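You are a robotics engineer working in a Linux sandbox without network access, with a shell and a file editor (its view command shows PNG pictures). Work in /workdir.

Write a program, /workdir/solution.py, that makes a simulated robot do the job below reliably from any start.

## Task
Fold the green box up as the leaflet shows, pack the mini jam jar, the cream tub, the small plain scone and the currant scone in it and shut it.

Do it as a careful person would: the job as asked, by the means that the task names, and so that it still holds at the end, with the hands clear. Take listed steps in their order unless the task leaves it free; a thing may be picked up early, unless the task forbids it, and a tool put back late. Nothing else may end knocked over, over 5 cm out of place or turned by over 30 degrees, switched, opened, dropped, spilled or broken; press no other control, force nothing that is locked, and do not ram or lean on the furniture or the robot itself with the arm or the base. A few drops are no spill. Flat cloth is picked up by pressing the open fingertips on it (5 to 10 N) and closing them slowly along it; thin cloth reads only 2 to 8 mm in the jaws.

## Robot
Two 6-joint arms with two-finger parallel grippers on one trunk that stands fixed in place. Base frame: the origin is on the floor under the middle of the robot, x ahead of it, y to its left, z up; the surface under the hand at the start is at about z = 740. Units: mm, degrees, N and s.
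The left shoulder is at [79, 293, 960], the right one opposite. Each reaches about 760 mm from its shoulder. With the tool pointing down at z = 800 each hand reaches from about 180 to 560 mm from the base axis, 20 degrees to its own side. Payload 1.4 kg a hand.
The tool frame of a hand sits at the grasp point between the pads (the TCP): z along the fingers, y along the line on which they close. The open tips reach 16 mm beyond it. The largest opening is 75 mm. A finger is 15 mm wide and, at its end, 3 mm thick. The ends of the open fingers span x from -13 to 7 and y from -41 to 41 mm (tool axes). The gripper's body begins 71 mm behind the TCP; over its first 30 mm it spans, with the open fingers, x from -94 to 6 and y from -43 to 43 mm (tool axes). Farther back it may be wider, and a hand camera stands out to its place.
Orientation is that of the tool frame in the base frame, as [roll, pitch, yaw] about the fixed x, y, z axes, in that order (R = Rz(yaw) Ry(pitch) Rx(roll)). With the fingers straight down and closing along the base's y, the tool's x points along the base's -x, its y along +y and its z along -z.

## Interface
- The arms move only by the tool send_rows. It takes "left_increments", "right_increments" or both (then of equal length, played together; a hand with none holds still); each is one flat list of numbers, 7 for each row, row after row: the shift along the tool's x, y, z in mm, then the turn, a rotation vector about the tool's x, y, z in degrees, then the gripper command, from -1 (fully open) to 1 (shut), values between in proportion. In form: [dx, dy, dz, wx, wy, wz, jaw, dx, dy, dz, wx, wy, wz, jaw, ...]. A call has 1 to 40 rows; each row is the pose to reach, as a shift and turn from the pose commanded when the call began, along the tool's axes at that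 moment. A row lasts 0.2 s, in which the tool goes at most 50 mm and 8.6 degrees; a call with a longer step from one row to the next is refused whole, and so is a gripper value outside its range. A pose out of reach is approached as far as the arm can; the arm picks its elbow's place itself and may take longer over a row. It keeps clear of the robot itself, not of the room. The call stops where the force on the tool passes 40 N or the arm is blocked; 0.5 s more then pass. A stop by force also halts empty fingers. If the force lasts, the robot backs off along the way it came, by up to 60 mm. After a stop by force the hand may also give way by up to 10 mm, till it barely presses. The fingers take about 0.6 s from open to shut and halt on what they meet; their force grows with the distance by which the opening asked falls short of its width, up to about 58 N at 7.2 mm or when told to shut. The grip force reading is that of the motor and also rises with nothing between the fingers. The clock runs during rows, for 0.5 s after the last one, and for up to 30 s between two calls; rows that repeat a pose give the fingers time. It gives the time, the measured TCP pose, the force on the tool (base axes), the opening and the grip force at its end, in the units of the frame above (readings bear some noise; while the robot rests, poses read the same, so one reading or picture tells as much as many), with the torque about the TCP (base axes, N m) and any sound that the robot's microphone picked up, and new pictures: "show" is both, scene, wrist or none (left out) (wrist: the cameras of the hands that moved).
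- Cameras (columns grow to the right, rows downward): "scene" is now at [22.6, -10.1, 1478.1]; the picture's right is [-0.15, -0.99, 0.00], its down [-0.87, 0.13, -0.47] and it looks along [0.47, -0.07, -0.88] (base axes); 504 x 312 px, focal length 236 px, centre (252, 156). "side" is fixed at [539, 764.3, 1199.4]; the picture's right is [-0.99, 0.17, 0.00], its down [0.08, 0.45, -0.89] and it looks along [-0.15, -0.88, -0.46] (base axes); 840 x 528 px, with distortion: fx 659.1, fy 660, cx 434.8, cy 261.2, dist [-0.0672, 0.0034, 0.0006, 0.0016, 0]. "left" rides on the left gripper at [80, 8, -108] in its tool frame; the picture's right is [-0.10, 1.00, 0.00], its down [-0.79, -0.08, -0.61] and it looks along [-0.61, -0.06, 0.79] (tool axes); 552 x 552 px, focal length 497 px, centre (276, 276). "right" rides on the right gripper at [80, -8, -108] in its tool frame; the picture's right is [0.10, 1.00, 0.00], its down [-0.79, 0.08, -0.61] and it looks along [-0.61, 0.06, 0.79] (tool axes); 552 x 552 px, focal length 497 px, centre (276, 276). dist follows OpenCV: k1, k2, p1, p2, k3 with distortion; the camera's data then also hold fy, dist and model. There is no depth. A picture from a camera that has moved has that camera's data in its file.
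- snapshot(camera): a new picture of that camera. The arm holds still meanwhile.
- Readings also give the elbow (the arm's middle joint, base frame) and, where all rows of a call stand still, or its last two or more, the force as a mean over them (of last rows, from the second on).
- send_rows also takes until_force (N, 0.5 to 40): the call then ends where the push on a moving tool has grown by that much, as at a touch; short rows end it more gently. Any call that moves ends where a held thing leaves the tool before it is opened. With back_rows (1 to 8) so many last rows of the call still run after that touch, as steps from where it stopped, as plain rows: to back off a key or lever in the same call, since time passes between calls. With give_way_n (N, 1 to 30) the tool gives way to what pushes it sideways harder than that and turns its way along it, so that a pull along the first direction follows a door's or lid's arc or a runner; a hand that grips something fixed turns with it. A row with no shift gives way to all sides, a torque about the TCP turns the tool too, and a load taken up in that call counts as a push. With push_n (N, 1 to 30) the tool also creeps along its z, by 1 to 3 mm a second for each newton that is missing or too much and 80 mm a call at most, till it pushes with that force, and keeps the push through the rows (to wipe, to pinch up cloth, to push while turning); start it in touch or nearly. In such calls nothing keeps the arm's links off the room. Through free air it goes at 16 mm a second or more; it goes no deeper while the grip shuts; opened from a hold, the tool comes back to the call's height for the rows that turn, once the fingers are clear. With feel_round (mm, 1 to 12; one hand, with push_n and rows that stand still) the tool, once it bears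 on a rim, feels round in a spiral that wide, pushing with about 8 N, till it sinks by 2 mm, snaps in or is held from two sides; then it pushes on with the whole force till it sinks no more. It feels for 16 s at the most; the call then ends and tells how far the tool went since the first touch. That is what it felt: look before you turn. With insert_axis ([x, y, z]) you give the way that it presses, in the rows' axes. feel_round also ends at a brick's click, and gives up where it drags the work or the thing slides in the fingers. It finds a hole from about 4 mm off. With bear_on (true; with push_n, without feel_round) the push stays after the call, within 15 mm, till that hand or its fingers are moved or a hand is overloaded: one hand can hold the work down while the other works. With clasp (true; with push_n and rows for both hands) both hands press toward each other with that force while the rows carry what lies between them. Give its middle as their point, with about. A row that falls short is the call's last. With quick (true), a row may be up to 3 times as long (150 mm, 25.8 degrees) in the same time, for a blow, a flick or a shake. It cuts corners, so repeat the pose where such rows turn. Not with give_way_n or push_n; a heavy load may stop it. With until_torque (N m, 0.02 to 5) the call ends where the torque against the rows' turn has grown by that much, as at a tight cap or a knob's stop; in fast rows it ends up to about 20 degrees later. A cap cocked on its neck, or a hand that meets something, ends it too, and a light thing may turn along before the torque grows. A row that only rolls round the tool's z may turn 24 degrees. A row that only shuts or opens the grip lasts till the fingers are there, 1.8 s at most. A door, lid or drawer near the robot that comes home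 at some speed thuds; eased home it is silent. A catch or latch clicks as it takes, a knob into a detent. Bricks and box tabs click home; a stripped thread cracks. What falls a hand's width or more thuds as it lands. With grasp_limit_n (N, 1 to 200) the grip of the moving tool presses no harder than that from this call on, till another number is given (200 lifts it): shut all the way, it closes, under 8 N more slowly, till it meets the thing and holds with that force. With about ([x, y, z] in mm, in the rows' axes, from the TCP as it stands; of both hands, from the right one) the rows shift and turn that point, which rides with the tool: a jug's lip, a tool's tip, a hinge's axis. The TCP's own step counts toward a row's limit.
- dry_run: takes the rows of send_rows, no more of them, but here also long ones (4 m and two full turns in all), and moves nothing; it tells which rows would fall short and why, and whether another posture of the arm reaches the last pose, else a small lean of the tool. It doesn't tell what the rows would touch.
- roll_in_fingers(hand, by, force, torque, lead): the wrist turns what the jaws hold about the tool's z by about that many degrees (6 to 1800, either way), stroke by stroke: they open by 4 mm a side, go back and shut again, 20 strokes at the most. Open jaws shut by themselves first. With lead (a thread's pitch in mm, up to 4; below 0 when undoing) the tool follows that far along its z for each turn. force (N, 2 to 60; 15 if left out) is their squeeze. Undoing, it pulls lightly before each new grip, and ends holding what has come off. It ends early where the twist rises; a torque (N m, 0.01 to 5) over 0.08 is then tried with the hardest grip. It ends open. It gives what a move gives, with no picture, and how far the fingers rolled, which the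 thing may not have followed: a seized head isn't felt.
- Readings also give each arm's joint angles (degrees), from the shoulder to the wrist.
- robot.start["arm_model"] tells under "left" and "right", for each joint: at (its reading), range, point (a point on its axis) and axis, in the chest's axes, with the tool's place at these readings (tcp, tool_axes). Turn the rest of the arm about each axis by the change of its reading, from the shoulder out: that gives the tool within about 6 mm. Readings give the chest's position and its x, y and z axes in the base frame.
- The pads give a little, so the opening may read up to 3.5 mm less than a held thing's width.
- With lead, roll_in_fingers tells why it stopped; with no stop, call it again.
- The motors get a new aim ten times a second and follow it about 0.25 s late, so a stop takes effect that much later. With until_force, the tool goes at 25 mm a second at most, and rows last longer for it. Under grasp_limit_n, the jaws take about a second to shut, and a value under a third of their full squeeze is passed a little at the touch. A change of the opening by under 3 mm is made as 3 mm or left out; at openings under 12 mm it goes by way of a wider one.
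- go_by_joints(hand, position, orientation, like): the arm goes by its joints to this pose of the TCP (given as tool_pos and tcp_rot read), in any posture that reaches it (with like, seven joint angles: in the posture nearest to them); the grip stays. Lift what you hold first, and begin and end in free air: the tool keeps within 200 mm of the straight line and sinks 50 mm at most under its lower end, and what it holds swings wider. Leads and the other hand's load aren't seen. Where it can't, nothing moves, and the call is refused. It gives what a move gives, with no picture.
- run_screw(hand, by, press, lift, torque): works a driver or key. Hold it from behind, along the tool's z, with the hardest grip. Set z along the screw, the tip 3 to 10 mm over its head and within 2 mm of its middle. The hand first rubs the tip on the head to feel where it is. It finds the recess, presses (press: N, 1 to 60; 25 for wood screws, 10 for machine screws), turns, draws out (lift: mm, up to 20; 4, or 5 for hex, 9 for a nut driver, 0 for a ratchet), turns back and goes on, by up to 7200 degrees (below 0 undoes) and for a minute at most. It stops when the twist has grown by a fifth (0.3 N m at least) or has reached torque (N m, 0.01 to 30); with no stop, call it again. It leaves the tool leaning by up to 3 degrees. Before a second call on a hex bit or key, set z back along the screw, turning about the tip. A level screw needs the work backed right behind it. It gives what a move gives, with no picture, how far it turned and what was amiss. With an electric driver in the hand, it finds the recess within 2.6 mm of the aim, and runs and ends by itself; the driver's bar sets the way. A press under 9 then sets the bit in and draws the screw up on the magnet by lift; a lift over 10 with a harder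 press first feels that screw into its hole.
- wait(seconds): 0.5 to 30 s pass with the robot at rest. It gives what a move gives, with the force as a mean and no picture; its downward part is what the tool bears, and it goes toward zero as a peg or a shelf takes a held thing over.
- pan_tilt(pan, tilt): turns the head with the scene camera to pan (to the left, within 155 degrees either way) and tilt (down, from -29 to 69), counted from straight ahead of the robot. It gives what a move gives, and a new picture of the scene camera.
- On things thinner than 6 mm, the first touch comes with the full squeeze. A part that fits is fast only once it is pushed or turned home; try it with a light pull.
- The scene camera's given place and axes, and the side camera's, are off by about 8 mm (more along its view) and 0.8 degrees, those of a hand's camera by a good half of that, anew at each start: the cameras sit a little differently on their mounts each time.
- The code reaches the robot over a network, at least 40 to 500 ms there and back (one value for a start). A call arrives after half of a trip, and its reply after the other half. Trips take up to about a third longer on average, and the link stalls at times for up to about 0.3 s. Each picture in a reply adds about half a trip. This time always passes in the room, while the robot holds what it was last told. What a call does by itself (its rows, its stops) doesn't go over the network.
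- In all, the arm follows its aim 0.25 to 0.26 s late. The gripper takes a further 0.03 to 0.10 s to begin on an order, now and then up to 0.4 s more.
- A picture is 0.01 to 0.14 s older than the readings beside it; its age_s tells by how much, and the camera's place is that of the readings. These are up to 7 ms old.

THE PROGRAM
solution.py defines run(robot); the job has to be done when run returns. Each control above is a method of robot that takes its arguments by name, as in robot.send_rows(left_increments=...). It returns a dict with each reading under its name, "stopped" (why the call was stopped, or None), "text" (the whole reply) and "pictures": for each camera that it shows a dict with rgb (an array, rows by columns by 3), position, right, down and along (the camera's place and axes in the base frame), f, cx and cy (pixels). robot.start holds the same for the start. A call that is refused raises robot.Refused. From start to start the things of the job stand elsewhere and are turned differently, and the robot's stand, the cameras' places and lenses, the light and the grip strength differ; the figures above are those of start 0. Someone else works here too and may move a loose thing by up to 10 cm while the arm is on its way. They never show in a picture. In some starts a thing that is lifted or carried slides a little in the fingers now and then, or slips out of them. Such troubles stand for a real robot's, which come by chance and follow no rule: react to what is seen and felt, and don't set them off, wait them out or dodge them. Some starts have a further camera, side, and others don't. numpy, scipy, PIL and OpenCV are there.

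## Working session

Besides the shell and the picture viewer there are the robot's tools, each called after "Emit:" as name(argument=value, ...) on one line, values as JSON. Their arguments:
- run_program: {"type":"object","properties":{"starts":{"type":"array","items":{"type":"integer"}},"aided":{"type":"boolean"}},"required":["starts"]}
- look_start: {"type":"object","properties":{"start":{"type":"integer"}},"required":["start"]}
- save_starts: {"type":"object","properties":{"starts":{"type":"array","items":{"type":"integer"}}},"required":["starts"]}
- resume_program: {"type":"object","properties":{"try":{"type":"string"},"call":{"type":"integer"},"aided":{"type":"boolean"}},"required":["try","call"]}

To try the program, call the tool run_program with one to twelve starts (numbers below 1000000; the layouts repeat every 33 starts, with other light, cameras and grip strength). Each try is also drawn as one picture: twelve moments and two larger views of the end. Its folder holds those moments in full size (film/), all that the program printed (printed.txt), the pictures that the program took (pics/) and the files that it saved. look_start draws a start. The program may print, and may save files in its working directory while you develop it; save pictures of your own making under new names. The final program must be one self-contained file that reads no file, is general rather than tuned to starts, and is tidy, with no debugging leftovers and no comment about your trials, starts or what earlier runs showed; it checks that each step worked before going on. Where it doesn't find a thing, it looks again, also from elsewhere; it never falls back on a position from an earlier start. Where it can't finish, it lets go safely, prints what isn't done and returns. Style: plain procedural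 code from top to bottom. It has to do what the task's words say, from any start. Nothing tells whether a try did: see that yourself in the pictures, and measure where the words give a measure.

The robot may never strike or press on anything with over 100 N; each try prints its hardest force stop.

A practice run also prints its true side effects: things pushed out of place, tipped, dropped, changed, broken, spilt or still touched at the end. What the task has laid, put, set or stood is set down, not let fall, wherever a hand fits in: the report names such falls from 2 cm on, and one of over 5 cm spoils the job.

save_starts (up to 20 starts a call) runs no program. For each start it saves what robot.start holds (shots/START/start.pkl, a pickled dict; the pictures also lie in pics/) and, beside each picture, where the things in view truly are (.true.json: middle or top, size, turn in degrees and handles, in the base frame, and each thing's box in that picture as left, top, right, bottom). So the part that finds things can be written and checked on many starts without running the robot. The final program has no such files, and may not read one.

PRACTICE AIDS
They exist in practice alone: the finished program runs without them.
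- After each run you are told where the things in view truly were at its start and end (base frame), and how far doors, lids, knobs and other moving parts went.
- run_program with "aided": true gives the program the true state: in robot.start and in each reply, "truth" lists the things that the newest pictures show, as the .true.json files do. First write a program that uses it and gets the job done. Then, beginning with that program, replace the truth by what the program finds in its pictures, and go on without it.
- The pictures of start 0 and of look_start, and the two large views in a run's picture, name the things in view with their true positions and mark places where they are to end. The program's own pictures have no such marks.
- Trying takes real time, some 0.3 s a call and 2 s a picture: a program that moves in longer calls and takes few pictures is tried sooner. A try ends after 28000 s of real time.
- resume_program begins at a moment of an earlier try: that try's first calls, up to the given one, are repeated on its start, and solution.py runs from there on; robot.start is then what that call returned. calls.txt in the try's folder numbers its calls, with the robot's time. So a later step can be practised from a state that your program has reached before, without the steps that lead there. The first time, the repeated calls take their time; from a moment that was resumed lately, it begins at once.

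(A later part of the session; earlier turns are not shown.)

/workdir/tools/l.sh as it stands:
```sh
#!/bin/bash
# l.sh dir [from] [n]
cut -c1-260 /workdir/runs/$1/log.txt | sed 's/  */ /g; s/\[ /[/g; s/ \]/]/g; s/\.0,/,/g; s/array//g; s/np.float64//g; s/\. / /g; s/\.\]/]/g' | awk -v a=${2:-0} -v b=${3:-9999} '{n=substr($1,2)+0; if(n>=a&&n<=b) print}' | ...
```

Emit:
run_program(starts=[359,352,337,347,333,339,346,353], aided=true)

```text
start 359: the program ran to its end; ended at 714 s after 306 calls; force stops 1, the hardest at 40 N; side effects: none; picture: runs/092_start359/film.png
truly, at the start (base frame, mm): green box middle [471.0, 192.0, 742.0], turned -47.0 degrees; mini jam jar middle [352.0, -271.0, 761.0], turned -131.0 degrees; green box inside top [474.0, 195.0, 744.0], turned -47.0 degrees; cream tub middle [219.0, 62.0, 757.0], turned 8.0 degrees; small plain scone middle [273.0, 431.0, 758.0], turned -168.0 degrees; currant scone middle [447.0, 449.0, 758.0], turned 175.0 degrees; green box left inner wall middle [329.0, 345.0, 742.0], turned to 0.1 degrees (shut 90.0, open 0.0); striped candy cane middle [299.0, 534.0, 786.0], turned -90.0 degrees; green box left wall top middle [353.0, 319.0, 742.0], turned to 0.1 degrees (shut 90.0, open 0.0); green box left outer wall middle [378.0, 292.0, 742.0], turned to 0.2 degrees (shut 90.0, open 0.0); gingerbread chimney middle [399.0, 537.0, 784.0], turned -90.0 degrees; pointed fir biscuit middle [349.0, 572.0, 791.0], turned -90.0 degrees; green box left back ear middle [453.0, 349.0, 742.0], turned to 0.2 degrees (shut 90.0, open 0.0); green box left front ear middle [316.0, 222.0, 742.0], turned to -0.0 degrees (shut 90.0, open 0.0); green box front wall middle [402.0, 128.0, 743.0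], turned to 0.0 degrees (shut 90.0, open 0.0); gingerbread fence middle [299.0, 618.0, 770.0], turned -90.0 degrees
truly, at the end (base frame, mm): green box middle [381.0, 200.0, 741.0], turned -72.0 degrees; mini jam jar middle [353.0, -305.0, 761.0], turned -145.0 degrees; green box inside top [385.0, 202.0, 743.0], turned -72.0 degrees; cream tub middle [333.0, -369.0, 757.0], turned -145.0 degrees; small plain scone middle [615.0, 506.0, 758.0], turned 164.0 degrees; currant scone middle [637.0, 608.0, 758.0], turned -178.0 degrees; striped candy cane middle [299.0, 534.0, 786.0], turned -90.0 degrees; green box left inner wall middle [316.0, 399.0, 742.0], turned to 0.0 degrees (shut 90.0, open 0.0); green box left wall top middle [327.0, 365.0, 742.0], turned to 0.1 degrees (shut 90.0, open 0.0); gingerbread chimney middle [399.0, 537.0, 784.0], turned -90.0 degrees; pointed fir biscuit middle [349.0, 572.0, 791.0], turned -90.0 degrees; leaflet middle [498.0, -338.0, 873.0], turned -89.0 degrees; green box left outer wall middle [338.0, 330.0, 742.0], turned to 0.0 degrees (shut 90.0, open 0.0); green box left front ear middle [252.0, 292.0, 742.0], turned to 0.2 degrees (shut 90.0, open 0.0); gingerbread fence middle [299.0, 618.0, 770.0], turned -90.0 degrees; green box left back ear middle [430.0, 351.0, 742.0], turned to 0.2 degrees (shut 90.0, open 0.0)
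truly, parts that move: green box left inner wall turns from 90 (shut) to 0 (open) degrees: 0.1 at the start, 0 to 0.1 on the way, 0 at the end; green box left wall top turns from 90 (shut) to 0 (open) degrees: 0.1 at the start, -0 to 0.5 on the way, 0.1 at the end; green box left outer wall turns from 90 (shut) to 0 (open) degrees: 0.2 at the start, -0.1 to 0.2 on the way, 0 at the end; green box left back ear turns from 90 (shut) to 0 (open) degrees: 0.2 at the start, 0.2 to 0.3 on the way, 0.2 at the end; green box left front ear turns from 90 (shut) to 0 (open) degrees: -0 at the start, -0 to 0.2 on the way, 0.2 at the end; green box front wall turns from 90 (shut) to 0 (open) degrees: 0 at the start, 0 to 0.1 on the way, 0.1 at the end; green box right front ear turns from 90 (shut) to 0 (open) degrees: 1.2 at the start, 0.7 to 3.1 on the way, 0.7 at the end; green box back wall turns from 90 (shut) to 0 (open) degrees: 0.1 at the start, -0.1 to 0.1 on the way, 0 at the end
Not done: the box is not folded, packed, shut. Reason: no ear of the flat box could be lifted.

start 352: the program ran to its end; ended at 920 s after 456 calls; force stops 0; side effects: none; picture: runs/092_start352/film.png
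truly, at the start (base frame, mm): green box middle [401.0, 99.0, 741.0], turned -122.0 degrees; mini jam jar middle [558.0, -284.0, 761.0], turned 166.0 degrees; green box inside top [405.0, 97.0, 743.0], turned -122.0 degrees; cream tub middle [392.0, -247.0, 757.0], turned 117.0 degrees; small plain scone middle [406.0, 359.0, 758.0], turned -127.0 degrees; currant scone middle [661.0, 426.0, 758.0], turned 3.0 degrees; green box right wall top middle [310.0, -48.0, 741.0], turned to 0.0 degrees (shut 90.0, open 0.0); green box right inner wall middle [291.0, -78.0, 741.0], turned to 0.0 degrees (shut 90.0, open 0.0); green box right outer wall middle [329.0, -17.0, 741.0], turned to 0.0 degrees (shut 90.0, open 0.0); green box right front ear middle [255.0, 40.0, 741.0], turned to -0.0 degrees (shut 90.0, open 0.0); green box right back ear middle [413.0, -58.0, 741.0], turned to 0.0 degrees (shut 90.0, open 0.0); green box left front ear middle [389.0, 257.0, 741.0], turned to -0.0 degrees (shut 90.0, open 0.0); green box front wall middle [321.0, 149.0, 741.0], turned to 0.0 degrees (shut 90.0, open 0.0); green box left outer wall middle [473.0, 215.0, 741.0], turned to 0.0 degrees (shut 90.0, open 0.0); green box left wall top middle [493.0, 246.0, 741.0], turned to 0.0 degrees (shut 90.0, open 0.0); green box back wall middle [482.0, 49.0, 741.0], turned to -0.0 degrees (shut 90.0, open 0.0)
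truly, at the end (base frame, mm): green box middle [377.0, -15.0, 741.0], turned -91.0 degrees; mini jam jar middle [355.0, -1.0, 764.0], turned 162.0 degrees; green box inside top [381.0, -15.0, 743.0], turned -91.0 degrees; cream tub middle [352.0, -61.0, 760.0], turned 105.0 degrees; small plain scone middle [395.0, -33.0, 761.0], turned -123.0 degrees; currant scone middle [399.0, 28.0, 761.0], turned -27.0 degrees; striped candy cane middle [399.0, 484.0, 786.0], turned -90.0 degrees; pointed fir biscuit middle [449.0, 522.0, 791.0], turned -90.0 degrees; gingerbread fence middle [399.0, 568.0, 770.0], turned -90.0 degrees; gingerbread chimney middle [499.0, 487.0, 784.0], turned -90.0 degrees; flat-topped fir biscuit middle [449.0, 618.0, 785.0], turned -90.0 degrees; red door biscuit middle [399.0, 651.0, 777.0], turned -90.0 degrees; gingerbread side wall middle [499.0, 601.0, 784.0], turned -90.0 degrees; slotted biscuit stand middle [499.0, 570.0, 751.0], turned -90.0 degrees; gingerbread roof panel middle [549.0, 570.0, 798.0], turned -90.0 degrees; green box right wall top middle [374.0, -115.0, 808.0], turned to 83.0 degrees (shut 90.0, open 0.0)
truly, parts that move: green box right wall top turns from 90 (shut) to 0 (open) degrees: 0 at the start, -0.1 to 98.6 on the way, 83 at the end; green box right inner wall turns from 90 (shut) to 0 (open) degrees: 0 at the start, -0.2 to 107 on the way, 96.3 at the end; green box right outer wall turns from 90 (shut) to 0 (open) degrees: 0 at the start, 0 to 90.4 on the way, 89.6 at the end; green box right front ear turns from 90 (shut) to 0 (open) degrees: -0 at the start, -69.7 to 172 on the way, 89.5 at the end; green box right back ear turns from 90 (shut) to 0 (open) degrees: 0 at the start, 0 to 172 on the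 way, 89.6 at the end; green box left front ear turns from 90 (shut) to 0 (open) degrees: -0 at the start, -69.7 to 172 on the way, 89.5 at the end; green box front wall turns from 90 (shut) to 0 (open) degrees: 0 at the start, 0 to 159 on the way, 89.2 at the end; green box left outer wall turns from 90 (shut) to 0 (open) degrees: 0 at the start, 0 to 90.4 on the way, 89.6 at the end

start 337: the program ran to its end; ended at 991 s after 464 calls; force stops 0; side effects: none; picture: runs/092_start337/film.png
truly, at the start (base frame, mm): green box middle [416.0, 97.0, 741.0], turned -112.0 degrees; mini jam jar middle [472.0, -298.0, 761.0], turned 115.0 degrees; green box inside top [420.0, 96.0, 743.0], turned -112.0 degrees; cream tub middle [471.0, -214.0, 757.0], turned 47.0 degrees; small plain scone middle [753.0, 254.0, 758.0], turned -155.0 degrees; currant scone middle [519.0, 331.0, 760.0], turned -151.0 degrees; striped candy cane middle [399.0, 434.0, 786.0], turned -90.0 degrees; green box right inner wall middle [336.0, -95.0, 741.0], turned to 0.0 degrees (shut 90.0, open 0.0); gingerbread fence middle [399.0, 518.0, 770.0], turned -90.0 degrees; green box right wall top middle [350.0, -62.0, 741.0], turned to 0.0 degrees (shut 90.0, open 0.0); green box right front ear middle [281.0, 15.0, 741.0], turned to -0.0 degrees (shut 90.0, open 0.0); green box right outer wall middle [364.0, -29.0, 741.0], turned to 0.0 degrees (shut 90.0, open 0.0); red door biscuit middle [399.0, 601.0, 777.0], turned -90.0 degrees; pointed fir biscuit middle [449.0, 472.0, 791.0], turned -90.0 degrees; flat-topped fir biscuit middle [449.0, 568.0, 785.0], turned -90.0 degrees; green box right back ear middle [453.0, -56.0, 741.0], turned to 0.0 degrees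 (shut 90.0, open 0.0)
truly, at the end (base frame, mm): green box middle [396.0, -4.0, 741.0], turned -89.0 degrees; mini jam jar middle [419.0, -24.0, 764.0], turned 96.0 degrees; green box inside top [400.0, -4.0, 743.0], turned -89.0 degrees; cream tub middle [417.0, 37.0, 760.0], turned 39.0 degrees; small plain scone middle [368.0, 11.0, 761.0], turned -151.0 degrees; currant scone middle [368.0, -50.0, 761.0], turned -158.0 degrees; striped candy cane middle [399.0, 434.0, 786.0], turned -90.0 degrees; gingerbread fence middle [399.0, 518.0, 770.0], turned -90.0 degrees; pointed fir biscuit middle [449.0, 472.0, 791.0], turned -90.0 degrees; gingerbread chimney middle [499.0, 437.0, 784.0], turned -90.0 degrees; red door biscuit middle [399.0, 601.0, 777.0], turned -90.0 degrees; flat-topped fir biscuit middle [449.0, 568.0, 785.0], turned -90.0 degrees; gingerbread side wall middle [499.0, 551.0, 784.0], turned -90.0 degrees; slotted biscuit stand middle [499.0, 520.0, 751.0], turned -90.0 degrees; gingerbread roof panel middle [549.0, 520.0, 798.0], turned -90.0 degrees; doorway gable middle [599.0, 520.0, 815.0], turned -90.0 degrees
truly, parts that move: green box right inner wall turns from 90 (shut) to 0 (open) degrees: 0 at the start, -0.1 to 113.6 on the way, 97.6 at the end; green box right wall top turns from 90 (shut) to 0 (open) degrees: 0 at the start, 0 to 98.6 on the way, 81.7 at the end; green box right front ear turns from 90 (shut) to 0 (open) degrees: -0 at the start, -65.9 to 172 on the way, 89.6 at the end; green box right outer wall turns from 90 (shut) to 0 (open) degrees: 0 at the start, 0 to 90.4 on the way, 89.6 at the end; green box right back ear turns from 90 (shut) to 0 (open) degrees: 0 at the start, 0 to 172 on the way, 89.6 at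 the end; green box left front ear turns from 90 (shut) to 0 (open) degrees: -0 at the start, -65.9 to 172 on the way, 89.6 at the end; green box front wall turns from 90 (shut) to 0 (open) degrees: 0 at the start, 0 to 157.8 on the way, 89.3 at the end; green box back wall turns from 90 (shut) to 0 (open) degrees: -0 at the start, -0 to 91.1 on the way, 91.1 at the end

start 347: the program ran to its end; ended at 721 s after 346 calls; force stops 2, the hardest at 40 N; side effects: none; picture: runs/092_start347/film.png
truly, at the start (base frame, mm): green box middle [363.0, 78.0, 741.0], turned -107.0 degrees; mini jam jar middle [515.0, -260.0, 761.0], turned 152.0 degrees; green box inside top [367.0, 77.0, 743.0], turned -107.0 degrees; cream tub middle [320.0, -291.0, 757.0], turned 165.0 degrees; small plain scone middle [488.0, 379.0, 758.0], turned -37.0 degrees; currant scone middle [559.0, 293.0, 758.0], turned 16.0 degrees; green box right wall top middle [312.0, -87.0, 741.0], turned to 0.0 degrees (shut 90.0, open 0.0); green box right inner wall middle [302.0, -121.0, 741.0], turned to 0.0 degrees (shut 90.0, open 0.0); green box right outer wall middle [323.0, -52.0, 741.0], turned to 0.0 degrees (shut 90.0, open 0.0); green box right back ear middle [415.0, -71.0, 741.0], turned to 0.0 degrees (shut 90.0, open 0.0); green box right front ear middle [237.0, -16.0, 741.0], turned to -0.0 degrees (shut 90.0, open 0.0); green box front wall middle [273.0, 106.0, 741.0], turned to 0.0 degrees (shut 90.0, open 0.0); green box left front ear middle [311.0, 227.0, 741.0], turned to -0.0 degrees (shut 90.0, open 0.0); green box right lid wing middle [509.0, -88.0, 741.0], turned to 0.0 degrees (shut 90.0, open 0.0); green box left outer wall middle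 [403.0, 209.0, 741.0], turned to 0.0 degrees (shut 90.0, open 0.0); green box back wall middle [454.0, 51.0, 741.0], turned to -0.0 degrees (shut 90.0, open 0.0)
truly, at the end (base frame, mm): green box middle [417.0, 70.0, 742.0], turned -99.0 degrees; mini jam jar middle [467.0, -362.0, 761.0], turned 140.0 degrees; green box inside top [421.0, 69.0, 743.0], turned -99.0 degrees; cream tub middle [344.0, -361.0, 757.0], turned 89.0 degrees; small plain scone middle [533.0, 418.0, 758.0], turned -32.0 degrees; currant scone middle [641.0, 298.0, 758.0], turned 17.0 degrees; striped candy cane middle [299.0, 484.0, 786.0], turned -90.0 degrees; pointed fir biscuit middle [349.0, 522.0, 791.0], turned -90.0 degrees; gingerbread chimney middle [399.0, 487.0, 784.0], turned -90.0 degrees; gingerbread fence middle [299.0, 568.0, 770.0], turned -90.0 degrees; gingerbread roof panel middle [449.0, 570.0, 798.0], turned -90.0 degrees; flat-topped fir biscuit middle [349.0, 618.0, 785.0], turned -90.0 degrees; gingerbread side wall middle [399.0, 601.0, 784.0], turned -90.0 degrees; slotted biscuit stand middle [399.0, 570.0, 751.0], turned -90.0 degrees; red door biscuit middle [299.0, 651.0, 777.0], turned -90.0 degrees; doorway gable middle [499.0, 570.0, 815.0], turned -90.0 degrees
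truly, parts that move: green box right wall top turns from 90 (shut) to 0 (open) degrees: 0 at the start, 0 to 9.2 on the way, 1.1 at the end; green box right inner wall turns from 90 (shut) to 0 (open) degrees: 0 at the start, -0.1 to 7.4 on the way, 1.2 at the end; green box right outer wall turns from 90 (shut) to 0 (open) degrees: 0 at the start, -0.1 to 90.4 on the way, 31.3 at the end; green box right back ear turns from 90 (shut) to 0 (open) degrees: 0 at the start, 0 to 172 on the way, 82.6 at the end; green box right front ear turns from 90 (shut) to 0 (open) degrees: -0 at the start, -0 to 172 on the way, 90.4 at the end; green box front wall turns from 90 (shut) to 0 (open) degrees: 0 at the start, 0 to 108.2 on the way, 62.4 at the end; green box left front ear turns from 90 (shut) to 0 (open) degrees: -0 at the start, -0 to 172 on the way, 91 at the end; green box right lid wing turns from 90 (shut) to 0 (open) degrees: 0 at the start, 0 to 0.6 on the way, 0.5 at the end
Not done: the box is not folded, packed, shut. Reason: the left side wall does not lock.

start 333: the program ran to its end; ended at 1093 s after 469 calls; force stops 0; side effects: none; picture: runs/092_start333/film.png
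truly, at the start (base frame, mm): green box middle [367.0, 187.0, 741.0], turned -85.0 degrees; mini jam jar middle [506.0, -106.0, 761.0], turned -11.0 degrees; green box inside top [371.0, 187.0, 743.0], turned -85.0 degrees; cream tub middle [505.0, -225.0, 757.0], turned -126.0 degrees; small plain scone middle [498.0, 451.0, 758.0], turned -72.0 degrees; currant scone middle [601.0, 431.0, 758.0], turned 138.0 degrees; striped candy cane middle [349.0, 534.0, 786.0], turned -90.0 degrees; gingerbread fence middle [349.0, 618.0, 770.0], turned -90.0 degrees; pointed fir biscuit middle [399.0, 572.0, 791.0], turned -90.0 degrees; red door biscuit middle [349.0, 701.0, 777.0], turned -90.0 degrees; green box left inner wall middle [350.0, 395.0, 741.0], turned to 0.0 degrees (shut 90.0, open 0.0); gingerbread chimney middle [449.0, 537.0, 784.0], turned -90.0 degrees; flat-topped fir biscuit middle [399.0, 668.0, 785.0], turned -90.0 degrees; green box left wall top middle [353.0, 359.0, 741.0], turned to 0.0 degrees (shut 90.0, open 0.0); green box left front ear middle [264.0, 307.0, 741.0], turned to -0.0 degrees (shut 90.0, open 0.0); gingerbread side wall middle [449.0, 651.0, 784.0], turned -90.0 degrees
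truly, at the end (base frame, mm): green box middle [387.0, 79.0, 741.0], turned -90.0 degrees; mini jam jar middle [409.0, 65.0, 764.0], turned 13.0 degrees; green box inside top [391.0, 79.0, 743.0], turned -90.0 degrees; cream tub middle [354.0, 34.0, 760.0], turned -134.0 degrees; small plain scone middle [408.0, 123.0, 761.0], turned -91.0 degrees; currant scone middle [358.0, 98.0, 761.0], turned 125.0 degrees; striped candy cane middle [349.0, 534.0, 786.0], turned -90.0 degrees; pointed fir biscuit middle [399.0, 572.0, 791.0], turned -90.0 degrees; gingerbread chimney middle [449.0, 537.0, 784.0], turned -90.0 degrees; gingerbread fence middle [349.0, 618.0, 770.0], turned -90.0 degrees; green box left wall top middle [386.0, 179.0, 808.0], turned to 82.4 degrees (shut 90.0, open 0.0); green box left lid wing middle [381.0, 171.0, 799.0], turned to 90.7 degrees (shut 90.0, open 0.0); green box left front ear middle [352.0, 179.0, 773.0], turned to 89.6 degrees (shut 90.0, open 0.0); green box left outer wall middle [386.0, 182.0, 775.0], turned to 89.6 degrees (shut 90.0, open 0.0); green box left inner wall middle [386.0, 175.0, 776.0], turned to 97.0 degrees (shut 90.0, open 0.0); flat-topped fir biscuit middle [399.0, 668.0, 785.0], turned -90.0 degrees
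truly, parts that move: green box left inner wall turns from 90 (shut) to 0 (open) degrees: 0 at the start, 0 to 109.4 on the way, 97 at the end; green box left wall top turns from 90 (shut) to 0 (open) degrees: 0 at the start, -0.1 to 98.4 on the way, 82.4 at the end; green box left front ear turns from 90 (shut) to 0 (open) degrees: -0 at the start, -69.3 to 172 on the way, 89.6 at the end; green box left outer wall turns from 90 (shut) to 0 (open) degrees: 0 at the start, -0.1 to 90.4 on the way, 89.6 at the end; green box left back ear turns from 90 (shut) to 0 (open) degrees: 0 at the start, 0 to 171.9 on the way, 90 at the end; green box front wall turns from 90 (shut) to 0 (open) degrees: 0 at the start, 0 to 158.6 on the way, 89.6 at the end; green box back wall turns from 90 (shut) to 0 (open) degrees: -0 at the start, -0.2 to 92.2 on the way, 91.1 at the end; green box right outer wall turns from 90 (shut) to 0 (open) degrees: 0 at the start, 0 to 90.4 on the way, 89.6 at the end

start 339: the program ran to its end; ended at 1123 s after 480 calls; force stops 0; side effects: none; picture: runs/092_start339/film.png
truly, at the start (base frame, mm): green box middle [369.0, 68.0, 741.0], turned -87.0 degrees; mini jam jar middle [497.0, -440.0, 761.0], turned 75.0 degrees; green box inside top [373.0, 68.0, 743.0], turned -87.0 degrees; cream tub middle [461.0, -287.0, 757.0], turned 24.0 degrees; small plain scone middle [526.0, 155.0, 761.0], turned 69.0 degrees; currant scone middle [483.0, 289.0, 758.0], turned -28.0 degrees; striped candy cane middle [299.0, 384.0, 786.0], turned -90.0 degrees; gingerbread fence middle [299.0, 468.0, 770.0], turned -90.0 degrees; pointed fir biscuit middle [349.0, 422.0, 791.0], turned -90.0 degrees; flat-topped fir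 biscuit middle [349.0, 518.0, 785.0], turned -90.0 degrees; red door biscuit middle [299.0, 551.0, 777.0], turned -90.0 degrees; gingerbread side wall middle [399.0, 501.0, 784.0], turned -90.0 degrees; gingerbread chimney middle [399.0, 387.0, 784.0], turned -90.0 degrees; gingerbread roof panel middle [449.0, 470.0, 798.0], turned -90.0 degrees; slotted biscuit stand middle [399.0, 470.0, 751.0], turned -90.0 degrees; doorway gable middle [499.0, 470.0, 815.0], turned -90.0 degrees
truly, at the end (base frame, mm): green box middle [390.0, -31.0, 741.0], turned -91.0 degrees; mini jam jar middle [413.0, -53.0, 764.0], turned 92.0 degrees; green box inside top [394.0, -31.0, 743.0], turned -91.0 degrees; cream tub middle [412.0, 7.0, 760.0], turned 27.0 degrees; small plain scone middle [364.0, -13.0, 761.0], turned 86.0 degrees; currant scone middle [363.0, -73.0, 761.0], turned -27.0 degrees; striped candy cane middle [299.0, 384.0, 786.0], turned -90.0 degrees; pointed fir biscuit middle [349.0, 422.0, 791.0], turned -90.0 degrees; gingerbread fence middle [299.0, 468.0, 770.0], turned -90.0 degrees; gingerbread chimney middle [399.0, 387.0, 784.0], turned -90.0 degrees; flat-topped fir biscuit middle [349.0, 518.0, 785.0], turned -90.0 degrees; gingerbread side wall middle [399.0, 501.0, 784.0], turned -90.0 degrees; red door biscuit middle [299.0, 551.0, 777.0], turned -90.0 degrees; gingerbread roof panel middle [449.0, 470.0, 798.0], turned -90.0 degrees; slotted biscuit stand middle [399.0, 470.0, 751.0], turned -90.0 degrees; doorway gable middle [499.0, 470.0, 815.0], turned -90.0 degrees
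truly, parts that move: green box front wall turns from 90 (shut) to 0 (open) degrees: 0 at the start, 0 to 156.7 on the way, 89.2 at the end; green box back wall turns from 90 (shut) to 0 (open) degrees: -0 at the start, -0 to 91.1 on the way, 91.1 at the end; green box left outer wall turns from 90 (shut) to 0 (open) degrees: 0 at the start, 0 to 90.4 on the way, 89.6 at the end; green box left front ear turns from 90 (shut) to 0 (open) degrees: -0 at the start, -61.9 to 172 on the way, 89.6 at the end; green box right outer wall turns from 90 (shut) to 0 (open) degrees: -0 at the start, -0 to 90.4 on the way, 89.6 at the end; green box right front ear turns from 90 (shut) to 0 (open) degrees: -0 at the start, -61.9 to 172 on the way, 89.5 at the end; green box left wall top turns from 90 (shut) to 0 (open) degrees: 0 at the start, -0.2 to 98.5 on the way, 83.3 at the end; green box left back ear turns from 90 (shut) to 0 (open) degrees: 0 at the start, -1.2 to 167.2 on the way, 89.6 at the end

start 346: the program ran to its end; ended at 349 s after 171 calls; force stops 0; side effects: none; picture: runs/092_start346/film.png
truly, at the start (base frame, mm): green box middle [431.0, -56.0, 741.0], turned -89.0 degrees; mini jam jar middle [523.0, -423.0, 761.0], turned -116.0 degrees; green box inside top [435.0, -56.0, 743.0], turned -89.0 degrees; cream tub middle [597.0, -367.0, 757.0], turned 8.0 degrees; small plain scone middle [640.0, 125.0, 758.0], turned -145.0 degrees; currant scone middle [596.0, 238.0, 758.0], turned -25.0 degrees; red door biscuit middle [399.0, 501.0, 777.0], turned -90.0 degrees; flat-topped fir biscuit middle [449.0, 468.0, 785.0], turned -90.0 degrees; gingerbread fence middle [399.0, 418.0, 770.0], turned -90.0 degrees;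 striped candy cane middle [399.0, 334.0, 786.0], turned -90.0 degrees; gingerbread side wall middle [499.0, 451.0, 784.0], turned -90.0 degrees; pointed fir biscuit middle [449.0, 372.0, 791.0], turned -90.0 degrees; gingerbread roof panel middle [549.0, 420.0, 798.0], turned -90.0 degrees; slotted biscuit stand middle [499.0, 420.0, 751.0], turned -90.0 degrees; gingerbread chimney middle [499.0, 337.0, 784.0], turned -90.0 degrees; green box right front ear middle [341.0, -185.0, 741.0], turned to -0.0 degrees (shut 90.0, open 0.0)
truly, at the end (base frame, mm): green box middle [385.0, -11.0, 741.0], turned -80.0 degrees; mini jam jar middle [523.0, -423.0, 761.0], turned -116.0 degrees; green box inside top [388.0, -10.0, 743.0], turned -80.0 degrees; cream tub middle [543.0, -529.0, 757.0], turned -11.0 degrees; small plain scone middle [636.0, 145.0, 758.0], turned -147.0 degrees; currant scone middle [676.0, 242.0, 758.0], turned -22.0 degrees; striped candy cane middle [399.0, 334.0, 786.0], turned -90.0 degrees; gingerbread fence middle [399.0, 418.0, 770.0], turned -90.0 degrees; red door biscuit middle [399.0, 501.0, 777.0], turned -90.0 degrees; pointed fir biscuit middle [449.0, 372.0, 791.0], turned -90.0 degrees; flat-topped fir biscuit middle [449.0, 468.0, 785.0], turned -90.0 degrees; gingerbread side wall middle [499.0, 451.0, 784.0], turned -90.0 degrees; gingerbread chimney middle [499.0, 337.0, 784.0], turned -90.0 degrees; slotted biscuit stand middle [499.0, 420.0, 751.0], turned -90.0 degrees; gingerbread roof panel middle [549.0, 420.0, 798.0], turned -90.0 degrees; green box left inner wall middle [349.0, 195.0, 742.0], turned to 0.0 degrees (shut 90.0, open 0.0)
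truly, parts that move: green box right front ear turns from 90 (shut) to 0 (open) degrees: -0 at the start, -0 to 0.1 on the way, 0.1 at the end; green box front wall turns from 90 (shut) to 0 (open) degrees: 0 at the start, 0 to 0.1 on the way, 0.1 at the end; green box right outer wall turns from 90 (shut) to 0 (open) degrees: 0 at the start, 0 to 0 on the way, 0 at the end; green box right wall top turns from 90 (shut) to 0 (open) degrees: 0 at the start, 0 to 0.4 on the way, 0.2 at the end; green box right inner wall turns from 90 (shut) to 0 (open) degrees: 0 at the start, 0 to 0 on the way, -0 at the end; green box left front ear turns from 90 (shut) to 0 (open) degrees: -0 at the start, -0 to 0.1 on the way, 0.1 at the end; green box left outer wall turns from 90 (shut) to 0 (open) degrees: 0 at the start, 0 to 0.1 on the way, 0 at the end; green box back wall turns from 90 (shut) to 0 (open) degrees: -0 at the start, -0 to 0.1 on the way, 0 at the end
Not done: the box is not folded, packed, shut. Reason: the back wall's ear could not be gripped.

start 353: the program ran to its end; ended at 697 s after 331 calls; force stops 1, the hardest at 40 N; side effects: none; picture: runs/092_start353/film.png
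truly, at the start (base frame, mm): green box middle [444.0, 213.0, 742.0], turned -59.0 degrees; mini jam jar middle [505.0, -182.0, 761.0], turned 75.0 degrees; green box inside top [447.0, 215.0, 743.0], turned -59.0 degrees; cream tub middle [433.0, -154.0, 757.0], turned -9.0 degrees; small plain scone middle [620.0, 322.0, 761.0], turned -52.0 degrees; currant scone middle [627.0, 425.0, 761.0], turned 0.0 degrees; green box left front ear middle [299.0, 275.0, 741.0], turned to 0.0 degrees (shut 90.0, open 0.0); green box front wall middle [362.0, 165.0, 741.0], turned to 0.0 degrees (shut 90.0, open 0.0); green box left outer wall middle [374.0, 331.0, 742.0], turned to 0.0 degrees (shut 90.0, open 0.0); green box right front ear middle [428.0, 56.0, 742.0], turned to -0.0 degrees (shut 90.0, open 0.0); green box left wall top middle [356.0, 362.0, 742.0], turned to -0.0 degrees (shut 90.0, open 0.0); green box left inner wall middle [337.0, 393.0, 742.0], turned to 0.0 degrees (shut 90.0, open 0.0); green box left back ear middle [459.0, 370.0, 742.0], turned to 0.0 degrees (shut 90.0, open 0.0); green box back wall middle [525.0, 261.0, 741.0], turned to -0.0 degrees (shut 90.0, open 0.0); green box right outer wall middle [513.0, 96.0, 742.0], turned to -0.0 degrees (shut 90.0, open 0.0); green box right wall top middle [532.0, 64.0, 742.0], turned to -0.0 degrees (shut 90.0, open 0.0)
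truly, at the end (base frame, mm): green box middle [488.0, 36.0, 781.0], turned -90.0 degrees; mini jam jar middle [424.0, -393.0, 761.0], turned 46.0 degrees; green box inside top [492.0, 36.0, 779.0], turned -90.0 degrees; cream tub middle [531.0, -333.0, 757.0], turned -34.0 degrees; small plain scone middle [427.0, 440.0, 758.0], turned -34.0 degrees; currant scone middle [606.0, 476.0, 758.0], turned 5.0 degrees; striped candy cane middle [399.0, 534.0, 786.0], turned -90.0 degrees; pointed fir biscuit middle [449.0, 572.0, 791.0], turned -90.0 degrees; gingerbread chimney middle [499.0, 537.0, 784.0], turned -90.0 degrees; gingerbread fence middle [399.0, 618.0, 770.0], turned -90.0 degrees; green box left front ear middle [479.0, 137.0, 839.0], turned to 87.1 degrees (shut 90.0, open 0.0); green box left wall top middle [523.0, 181.0, 823.0], turned to 34.2 degrees (shut 90.0, open 0.0); flat-topped fir biscuit middle [449.0, 668.0, 785.0], turned -90.0 degrees; red door biscuit middle [399.0, 701.0, 777.0], turned -90.0 degrees; gingerbread side wall middle [499.0, 651.0, 784.0], turned -90.0 degrees; green box left outer wall middle [505.0, 160.0, 800.0], turned to 50.6 degrees (shut 90.0, open 0.0)
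truly, parts that move: green box left front ear turns from 90 (shut) to 0 (open) degrees: 0 at the start, -7.7 to 172 on the way, 87.1 at the end; green box front wall turns from 90 (shut) to 0 (open) degrees: 0 at the start, 0 to 138.2 on the way, 73.2 at the end; green box left outer wall turns from 90 (shut) to 0 (open) degrees: 0 at the start, 0 to 90.4 on the way, 50.6 at the end; green box right front ear turns from 90 (shut) to 0 (open) degrees: -0 at the start, -7.7 to 172 on the way, 90.2 at the end; green box left wall top turns from 90 (shut) to 0 (open) degrees: -0 at the start, -0.3 to 62.6 on the way, 34.2 at the end; green box left inner wall turns from 90 (shut) to 0 (open) degrees: 0 at the start, 0 to 122.2 on the way, 70.8 at the end; green box left back ear turns from 90 (shut) to 0 (open) degrees: 0 at the start, -1.2 to 168.1 on the way, 89.6 at the end; green box back wall turns from 90 (shut) to 0 (open) degrees: -0 at the start, -0.1 to 87.5 on the way, 40.3 at the end
Not done: the box is not folded, packed, shut. Reason: the left side wall does not lock.
```

```bash
cd /workdir; cat > tools/f.sh <<'E'
#!/bin/bash
/workdir/tools/l.sh "$@" | grep -v 'spotted\|close \|SAVED p\|TEXT\|aligned.*\[\]$' | sed 's/ [lr]\(Ou\|To\|In\|FrEa\|BaEa\)=\(8[5-9]\|9[0-9]\)?\?\( \|$\)/ /g' | cut -c1-250
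E
chmod +x tools/f.sh; tools/f.sh 092_start346 60 | tail -42; echo; tools/f.sh 092_start359 84 | grep -v 'edge' | head -90
```

```text
#98 CMP [83.2 399.9 0.1] d[-1.8 -0.1 0.1]
#99 SAVED laid_out
#103 EXTRA {'stopped in row 1 (left hand)': 'the arm was blocked (hand on something outside); the commanded pose is now the measured one'}
#103 STOP stand_by/travel stopped in row 1 (left hand): the arm was blocked (hand on something outside); the commanded pose is now the measured one []
#107 CMP [85.4 398.6 0.3] d[-0.6 -0.4 0.3]
#109 edge r tip [154.4 89.1 1] err [-3 0.1 -0] F [7.9 -7.8 8.1] gap 0.0 
#114 CMP [72.4 399.8 3.1] d[-1.6 -0.2 0.1]
#116 edge r tip [155.7 85.8 1] err [-1.5 -3.3 -0] F [8.5 -0.4 6.9] gap 0.0 
#121 CMP [59.2 398.3 5.1] d[-1.8 0.3 0.1]
#123 edge r tip [155.4 85.2 1] err [-1.7 -4 -0] F [7.3 -2.7 8] gap 0.0 
#128 CMP [35.5 392.2 6.9] d[-1.5 0.2 -0.1]
#130 edge r tip [155.2 87.8 0.4] err [-2.1 -1.5 -0.6] F [8.3 -6.2 7.8] gap 0.0 
#130 TIGHT right platform 177 arms 8 [166.6 497.8 39.8 6.9 -12.1 -1.5 0]
#131 TIGHT right platform 177 arms 8 [166.6 497.8 39.8 6.9 -12.1 -1.5 0]
#135 CMP [9.8 384.9 9.1] d[-1.2 -0.1 0.1] rBaEa=7
#137 TIGHT right platform 213 arms 7 [105.9 501.6 41.3 17.9 33.3 -4.8 0]
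#137 TIGHT right platform 213 arms -7 [95.2 499.9 43.5 19.7 28.7 -5.5 0]
#137 TIGHT right platform 211 arms -24 [84.4 498.2 42.8 21.5 24 -6.3 0]
#137 TIGHT right platform 208 arms -30 [74.1 496.5 39.4 23.2 19.4 -7 0]
#137 TIGHT right platform 205 arms -23 [65 495 33.3 25 19.4 -7 0]
#137 TIGHT right platform 202 arms -24 [57.8 493.9 25.1 26.8 19.4 -7 0]
#137 TIGHT right platform 199 arms -28 [53 493.1 15.3 28.5 19.4 -7 0]
#137 TIGHT right platform 197 arms -31 [51.6 492.9 10.3 29.4 19.4 -7 0]
#137 TIGHT right platform 197 arms -31 [51.6 492.9 10.3 29.4 19.4 -7 0]
#138 STOP start_back_wall/fold_back_ear None ['right hand out of reach, approached as far as the arm can: row 8 (row 8: the arm would meet the other arm; short by 6.0 mm and 2.0 degrees)']
#138 TIGHT right platform 202 arms -24 [57.8 493.9 25.1 26.8 19.4 -7 0]
#138 TIGHT right platform 208 arms -30 [74.1 496.5 39.4 23.2 19.4 -7 0]
#138 TIGHT right platform 213 arms -7 [95.2 499.9 43.5 19.7 28.7 -5.5 0]
#139 STOP start_back_wall/fold_back_ear None ['right hand out of reach, approached as far as the arm can: row 1 (row 1: the arm would meet the other arm; short by 24.0 mm and 4.0 degrees)']
#139 TIGHT right platform 223 arms 6 [82.8 497.9 150 22.1 25.6 -6 0]
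#143 aligned [-2.2 2.2 -0.5] [('right back ear', 90, 90)]
#143 CMP [9.8 384.8 9.6] d[-1.2 -0.2 -0.4] rBaEa=90/41
#143 SAVED ear
#144 STOP start_back_wall/let_go None ["left hand out of reach, approached as far as the arm can: row 3 (row 3: the arm can't take that pose from this posture; short by 11.0 mm and 1.0 degrees)"]
#149 ear r tip [99.5 101.7 37.3] err [-0.2 0.2 2.8] F [2.5 -5.5 0] gap 0.0 
#153 CMP [9.4 384.6 9.6] d[-1.6 -0.4 -0.4] rBaEa=89/41
#156 ear r tip [99.6 102.8 36.9] err [-0.2 1.3 2.4] F [1.3 -4.9 0.7] gap 0.0 
#160 CMP [9.5 384.6 9.6] d[-1.5 -0.4 -0.4] rBaEa=89/41
#163 ear r tip [99.7 102.7 36.7] err [-0.1 1.2 2.2] F [1.7 -4.9 0] gap 0.0 
#167 CMP [9.6 384.5 9.7] d[-1.4 -0.5 -0.3] rBaEa=89/41
#167 FAILED <run_path>.Failed: the back wall's ear could not be gripped ['run:2066', 'fold_box:1738', 'start_back_wall:1559', 'bend_back_wall:1538', 'swing_back_wall:1532']
#167 SAVED failed

#90 closed first scone l tip [-116.4 339.2 11.6] err [-0.2 -0.3 -0.4] F [1.2 -4.7 1.7] gap 38.9 
#91 park first scone [-508 640] 19 42
#93 put first scone l tip [-119.6 334.7 11.8] err [-0.5 -0.8 0.8] F [0.2 -0.7 2] gap 38.9 
#97 grasp first scone 4.3 left 18 42
#105 closed first scone l tip [-117.2 333.8 12.6] err [-1.1 0.3 0.6] F [0.8 -1.7 2.1] gap 41.3 
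#106 park first scone [-508 628] 19 42
#108 put first scone l tip [-128.3 326.7 12.7] err [-1.4 -0.6 1.7] F [1.3 -1 1.7] gap 41.3 
#112 grasp tub 7.2 right 135 47
#118 closed tub r tip [-81.6 -275.4 10.8] err [1.2 -0.8 -1.2] F [-0.8 0.9 1.4] gap 51.1 
#119 park tub [368 340] 33 47
#121 put tub r tip [320.4 -483.1 8.5] err [-1.1 -3.3 -2.5] F [-0.8 0.6 2.9] gap 51.1 
#125 pair [([-335., 619., 3., 0., -23., -25]), ([-149., 437., 3., 0., 29., -3])]
#129 dragged [-195 479.2 42.8] -> [-193.3 461.2 28.5]
#131 CMP [-192.1 465.1 34] d[-3.1 7.1 -0]
#132 pair [([-310., 629., 3., 0., -25., -25]), ([-156., 419., 3., 0., 20., -25])]
#136 dragged [-192.1 465.1 34] -> [-181.4 431.7 22.7]
#138 CMP [-181.6 441.3 25.8] d[-2.6 7.3 -0.2]
#139 pair [([-330., 370., 3., 0., -25., 0]), ([-165., 538., 3., 0., 27., -32])]
#143 dragged [-181.6 441.3 25.8] -> [-165.8 408.2 12.9]
#145 CMP [-166 417.1 14] d[-3 7.1 -0]
#146 pair [([-331., 374., 3., 0., -25., 0]), ([-15., 469., 3., 90., 0., -25])]
#150 dragged [-166 417.1 14] -> [-130 395 0]
#152 CMP [-131.8 401.6 2.4] d[-2.8 6.6 -0.6]
#153 CMP [-131.9 401.5 2.4] d[-2.9 6.5 -0.6]
#155 CMP [-131.4 401.8 2.5] d[-2.4 6.8 -0.5] rOu=0/2
#157 CMP [-131.5 401.7 2.5] d[-2.5 6.7 -0.5] rOu=0/2
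#159 CMP [-131.4 401.8 2.5] d[-2.4 6.8 -0.5]
#161 CMP [-131.4 401.9 2.5] d[-2.4 6.9 -0.5] rOu=0/2
#163 CMP [-131.4 401.8 2.5] d[-2.4 6.8 -0.5] rOu=0/2
#165 CMP [-131.8 401.5 2.5] d[-2.8 6.5 -0.5]
#167 CMP [-131.7 401.6 2.5] d[-2.7 6.6 -0.5] rOu=0/2 rIn=0/-2
#169 CMP [-130.9 401.1 2.4] d[-1.9 6.1 -0.6] rOu=0/2 rIn=0/-2
#171 CMP [-130.8 401 2.6] d[-1.8 5 -0.4] rOu=0/2
#174 CMP [-130.8 401.4 2.6] d[-1.8 5.4 -0.4] rOu=0/2
#176 CMP [-130.9 401.5 2.7] d[-1.9 5.5 -0.3] rOu=0/2
#178 CMP [-131.6 402.7 3.1] d[-2.6 6.7 0.1]
#179 pair [([-297., 394., 3., 0., -25., 0]), ([33., 415., 3., 0., 20., -25])]
#183 dragged [-131.6 402.7 3.1] -> [-130 395 0]
#185 CMP [-144.5 430.7 14.2] d[-2.5 6.7 0.2]
#186 pair [([-305., 389., 3., 0., -25., 0]), ([-128., 376., 3., 0., 25., 0])]
#190 dragged [-144.5 430.7 14.2] -> [-130 395 0]
#192 CMP [-140.8 430.3 12.7] d[-1.8 6.3 -0.3]
#193 pair [([-302., 394., 3., 0., -25., 0]), ([-126., 375., 3., 0., 25., 0])]
#197 dragged [-140.8 430.3 12.7] -> [-130 395 0]
#199 CMP [-137.7 427.5 10.9] d[-1.7 6.5 -0.1]
#200 pair [([-300., 397., 3., 0., -25., 0]), ([-124., 371., 3., 0., 25., 0])]
#204 dragged [-137.7 427.5 10.9] -> [-130 395 0]
#206 CMP [-135.6 426.1 9.7] d[-2.6 7.1 -0.3]
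#207 pair [([-298., 399., 3., 0., -25., 0]), ([25., 466., 3., 90., 0., -25])]
#211 dragged [-135.6 426.1 9.7] -> [-130 395 0]
#213 CMP [-131.2 417.3 5.9] d[-2.2 6.3 -0.1]
#214 pair [([-295., 401., 3., 0., -25., 0]), ([32., 442., 3., 90., 0., -25])]
#218 dragged [-131.2 417.3 5.9] -> [-130 395 0]
#220 CMP [-130.2 414.3 5] d[-2.2 7.3 -0]
#221 pair [([-294., 401., 3., 0., -25., 0]), ([34., 435., 3., 90., 0., -25])]
#225 dragged [-130.2 414.3 5] -> [-130 395 0]
#227 CMP [-130.1 411.7 4.3] d[-2.1 6.7 0.3]
#228 pair [([-294., 400., 3., 0., -25., 0]), ([34., 430., 3., 90., 0., -25])]
#232 dragged [-130.1 411.7 4.3] -> [-130 395 0]
#234 CMP [-130 410.5 3.9] d[-2 6.5 -0.1]
#235 SAVED laid_out
#241 CMP [-129 410.8 4] d[-2 6.8 -0] rTo=0/2 rIn=0/2
#242 EXTRA {'the right forearm leant on something, up to 9 N': ''}
#243 EXTRA {'the right forearm leant on something, up to 16 N': '', 'stopped in row 10 (right hand)': 'the force on the tool passed its limit at 40 N (the readings are from after the stop); the commanded pose is now the measured one'}
#243 STOP start_back_wall/draw_up_ear stopped in row 10 (right hand): the force on the tool passed its limit at 40 N (the readings are from after the stop); the commanded pose is now the measured one []
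#243 BEND right 6 [20.3 510.3 15 4 5.6 0.4]
#243 BEND right 10 [15.4 509.9 28.2 4 -2.8 -0.2]
#243 BEND right 15 [7.4 509.4 39.8 4 -11.2 -0.8]
#244 BEND right 15 [7.4 509.4 39.8 4 -11.2 -0.8]
#245 BEND right 7 [47.3 512.1 96.5 4 -7.9 -6.6]
#249 CMP [-127.6 413.8 5.9] d[-1.6 6.8 -0.1] rBaEa=-2?
#249 BEND right 4 [25.8 519 22.7 5.9 12.5 0.3]
#250 EXTRA {'the right forearm leant on something, up to 6 N': ''}
#250 BEND right 5 [25.4 519 10.6 5.9 11.9 1.2]
#251 EXTRA {'the right forearm leant on something, up to 11 N': ''}
#251 BEND right 5 [19.8 518.4 1 5.9 11.9 1.2]
#251 BEND right 11 [16.2 518 21.7 5.9 -0.6 -0.1]
#251 BEND right 15 [9.7 517.4 34.2 5.9 -9 -0.9]
#252 BEND right 18 [5.4 516.9 39.8 5.9 -13.1 -1.4]
#253 BEND right 9 [45.2 521 89.9 5.9 -10.1 -6.8]
#256 CMP [-128.4 413.7 5.9] d[-1.4 6.7 -0.1]
#257 EXTRA {'the right forearm leant on something, up to 7 N': ''}
#257 BEND right 4 [18.9 518.5 1 5.9 15.9 1.7]
#258 EXTRA {'the right forearm leant on something, up to 9 N': ''}
#258 BEND right 4 [18.9 518.5 1 5.9 15.9 1.7]
#258 BEND right 9 [15.3 518.1 21.7 5.9 3.4 0.4]
#258 BEND right 13 [8.8 517.4 34.2 5.9 -5 -0.5]
#259 BEND right 16 [4.5 517 39.8 5.9 -9.2 -0.9]
#260 BEND right 8 [44.3 521.1 96.5 5.9 -5.9 -6.8]
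#263 CMP [-129.5 414 6] d[-1.5 8 -0]
```

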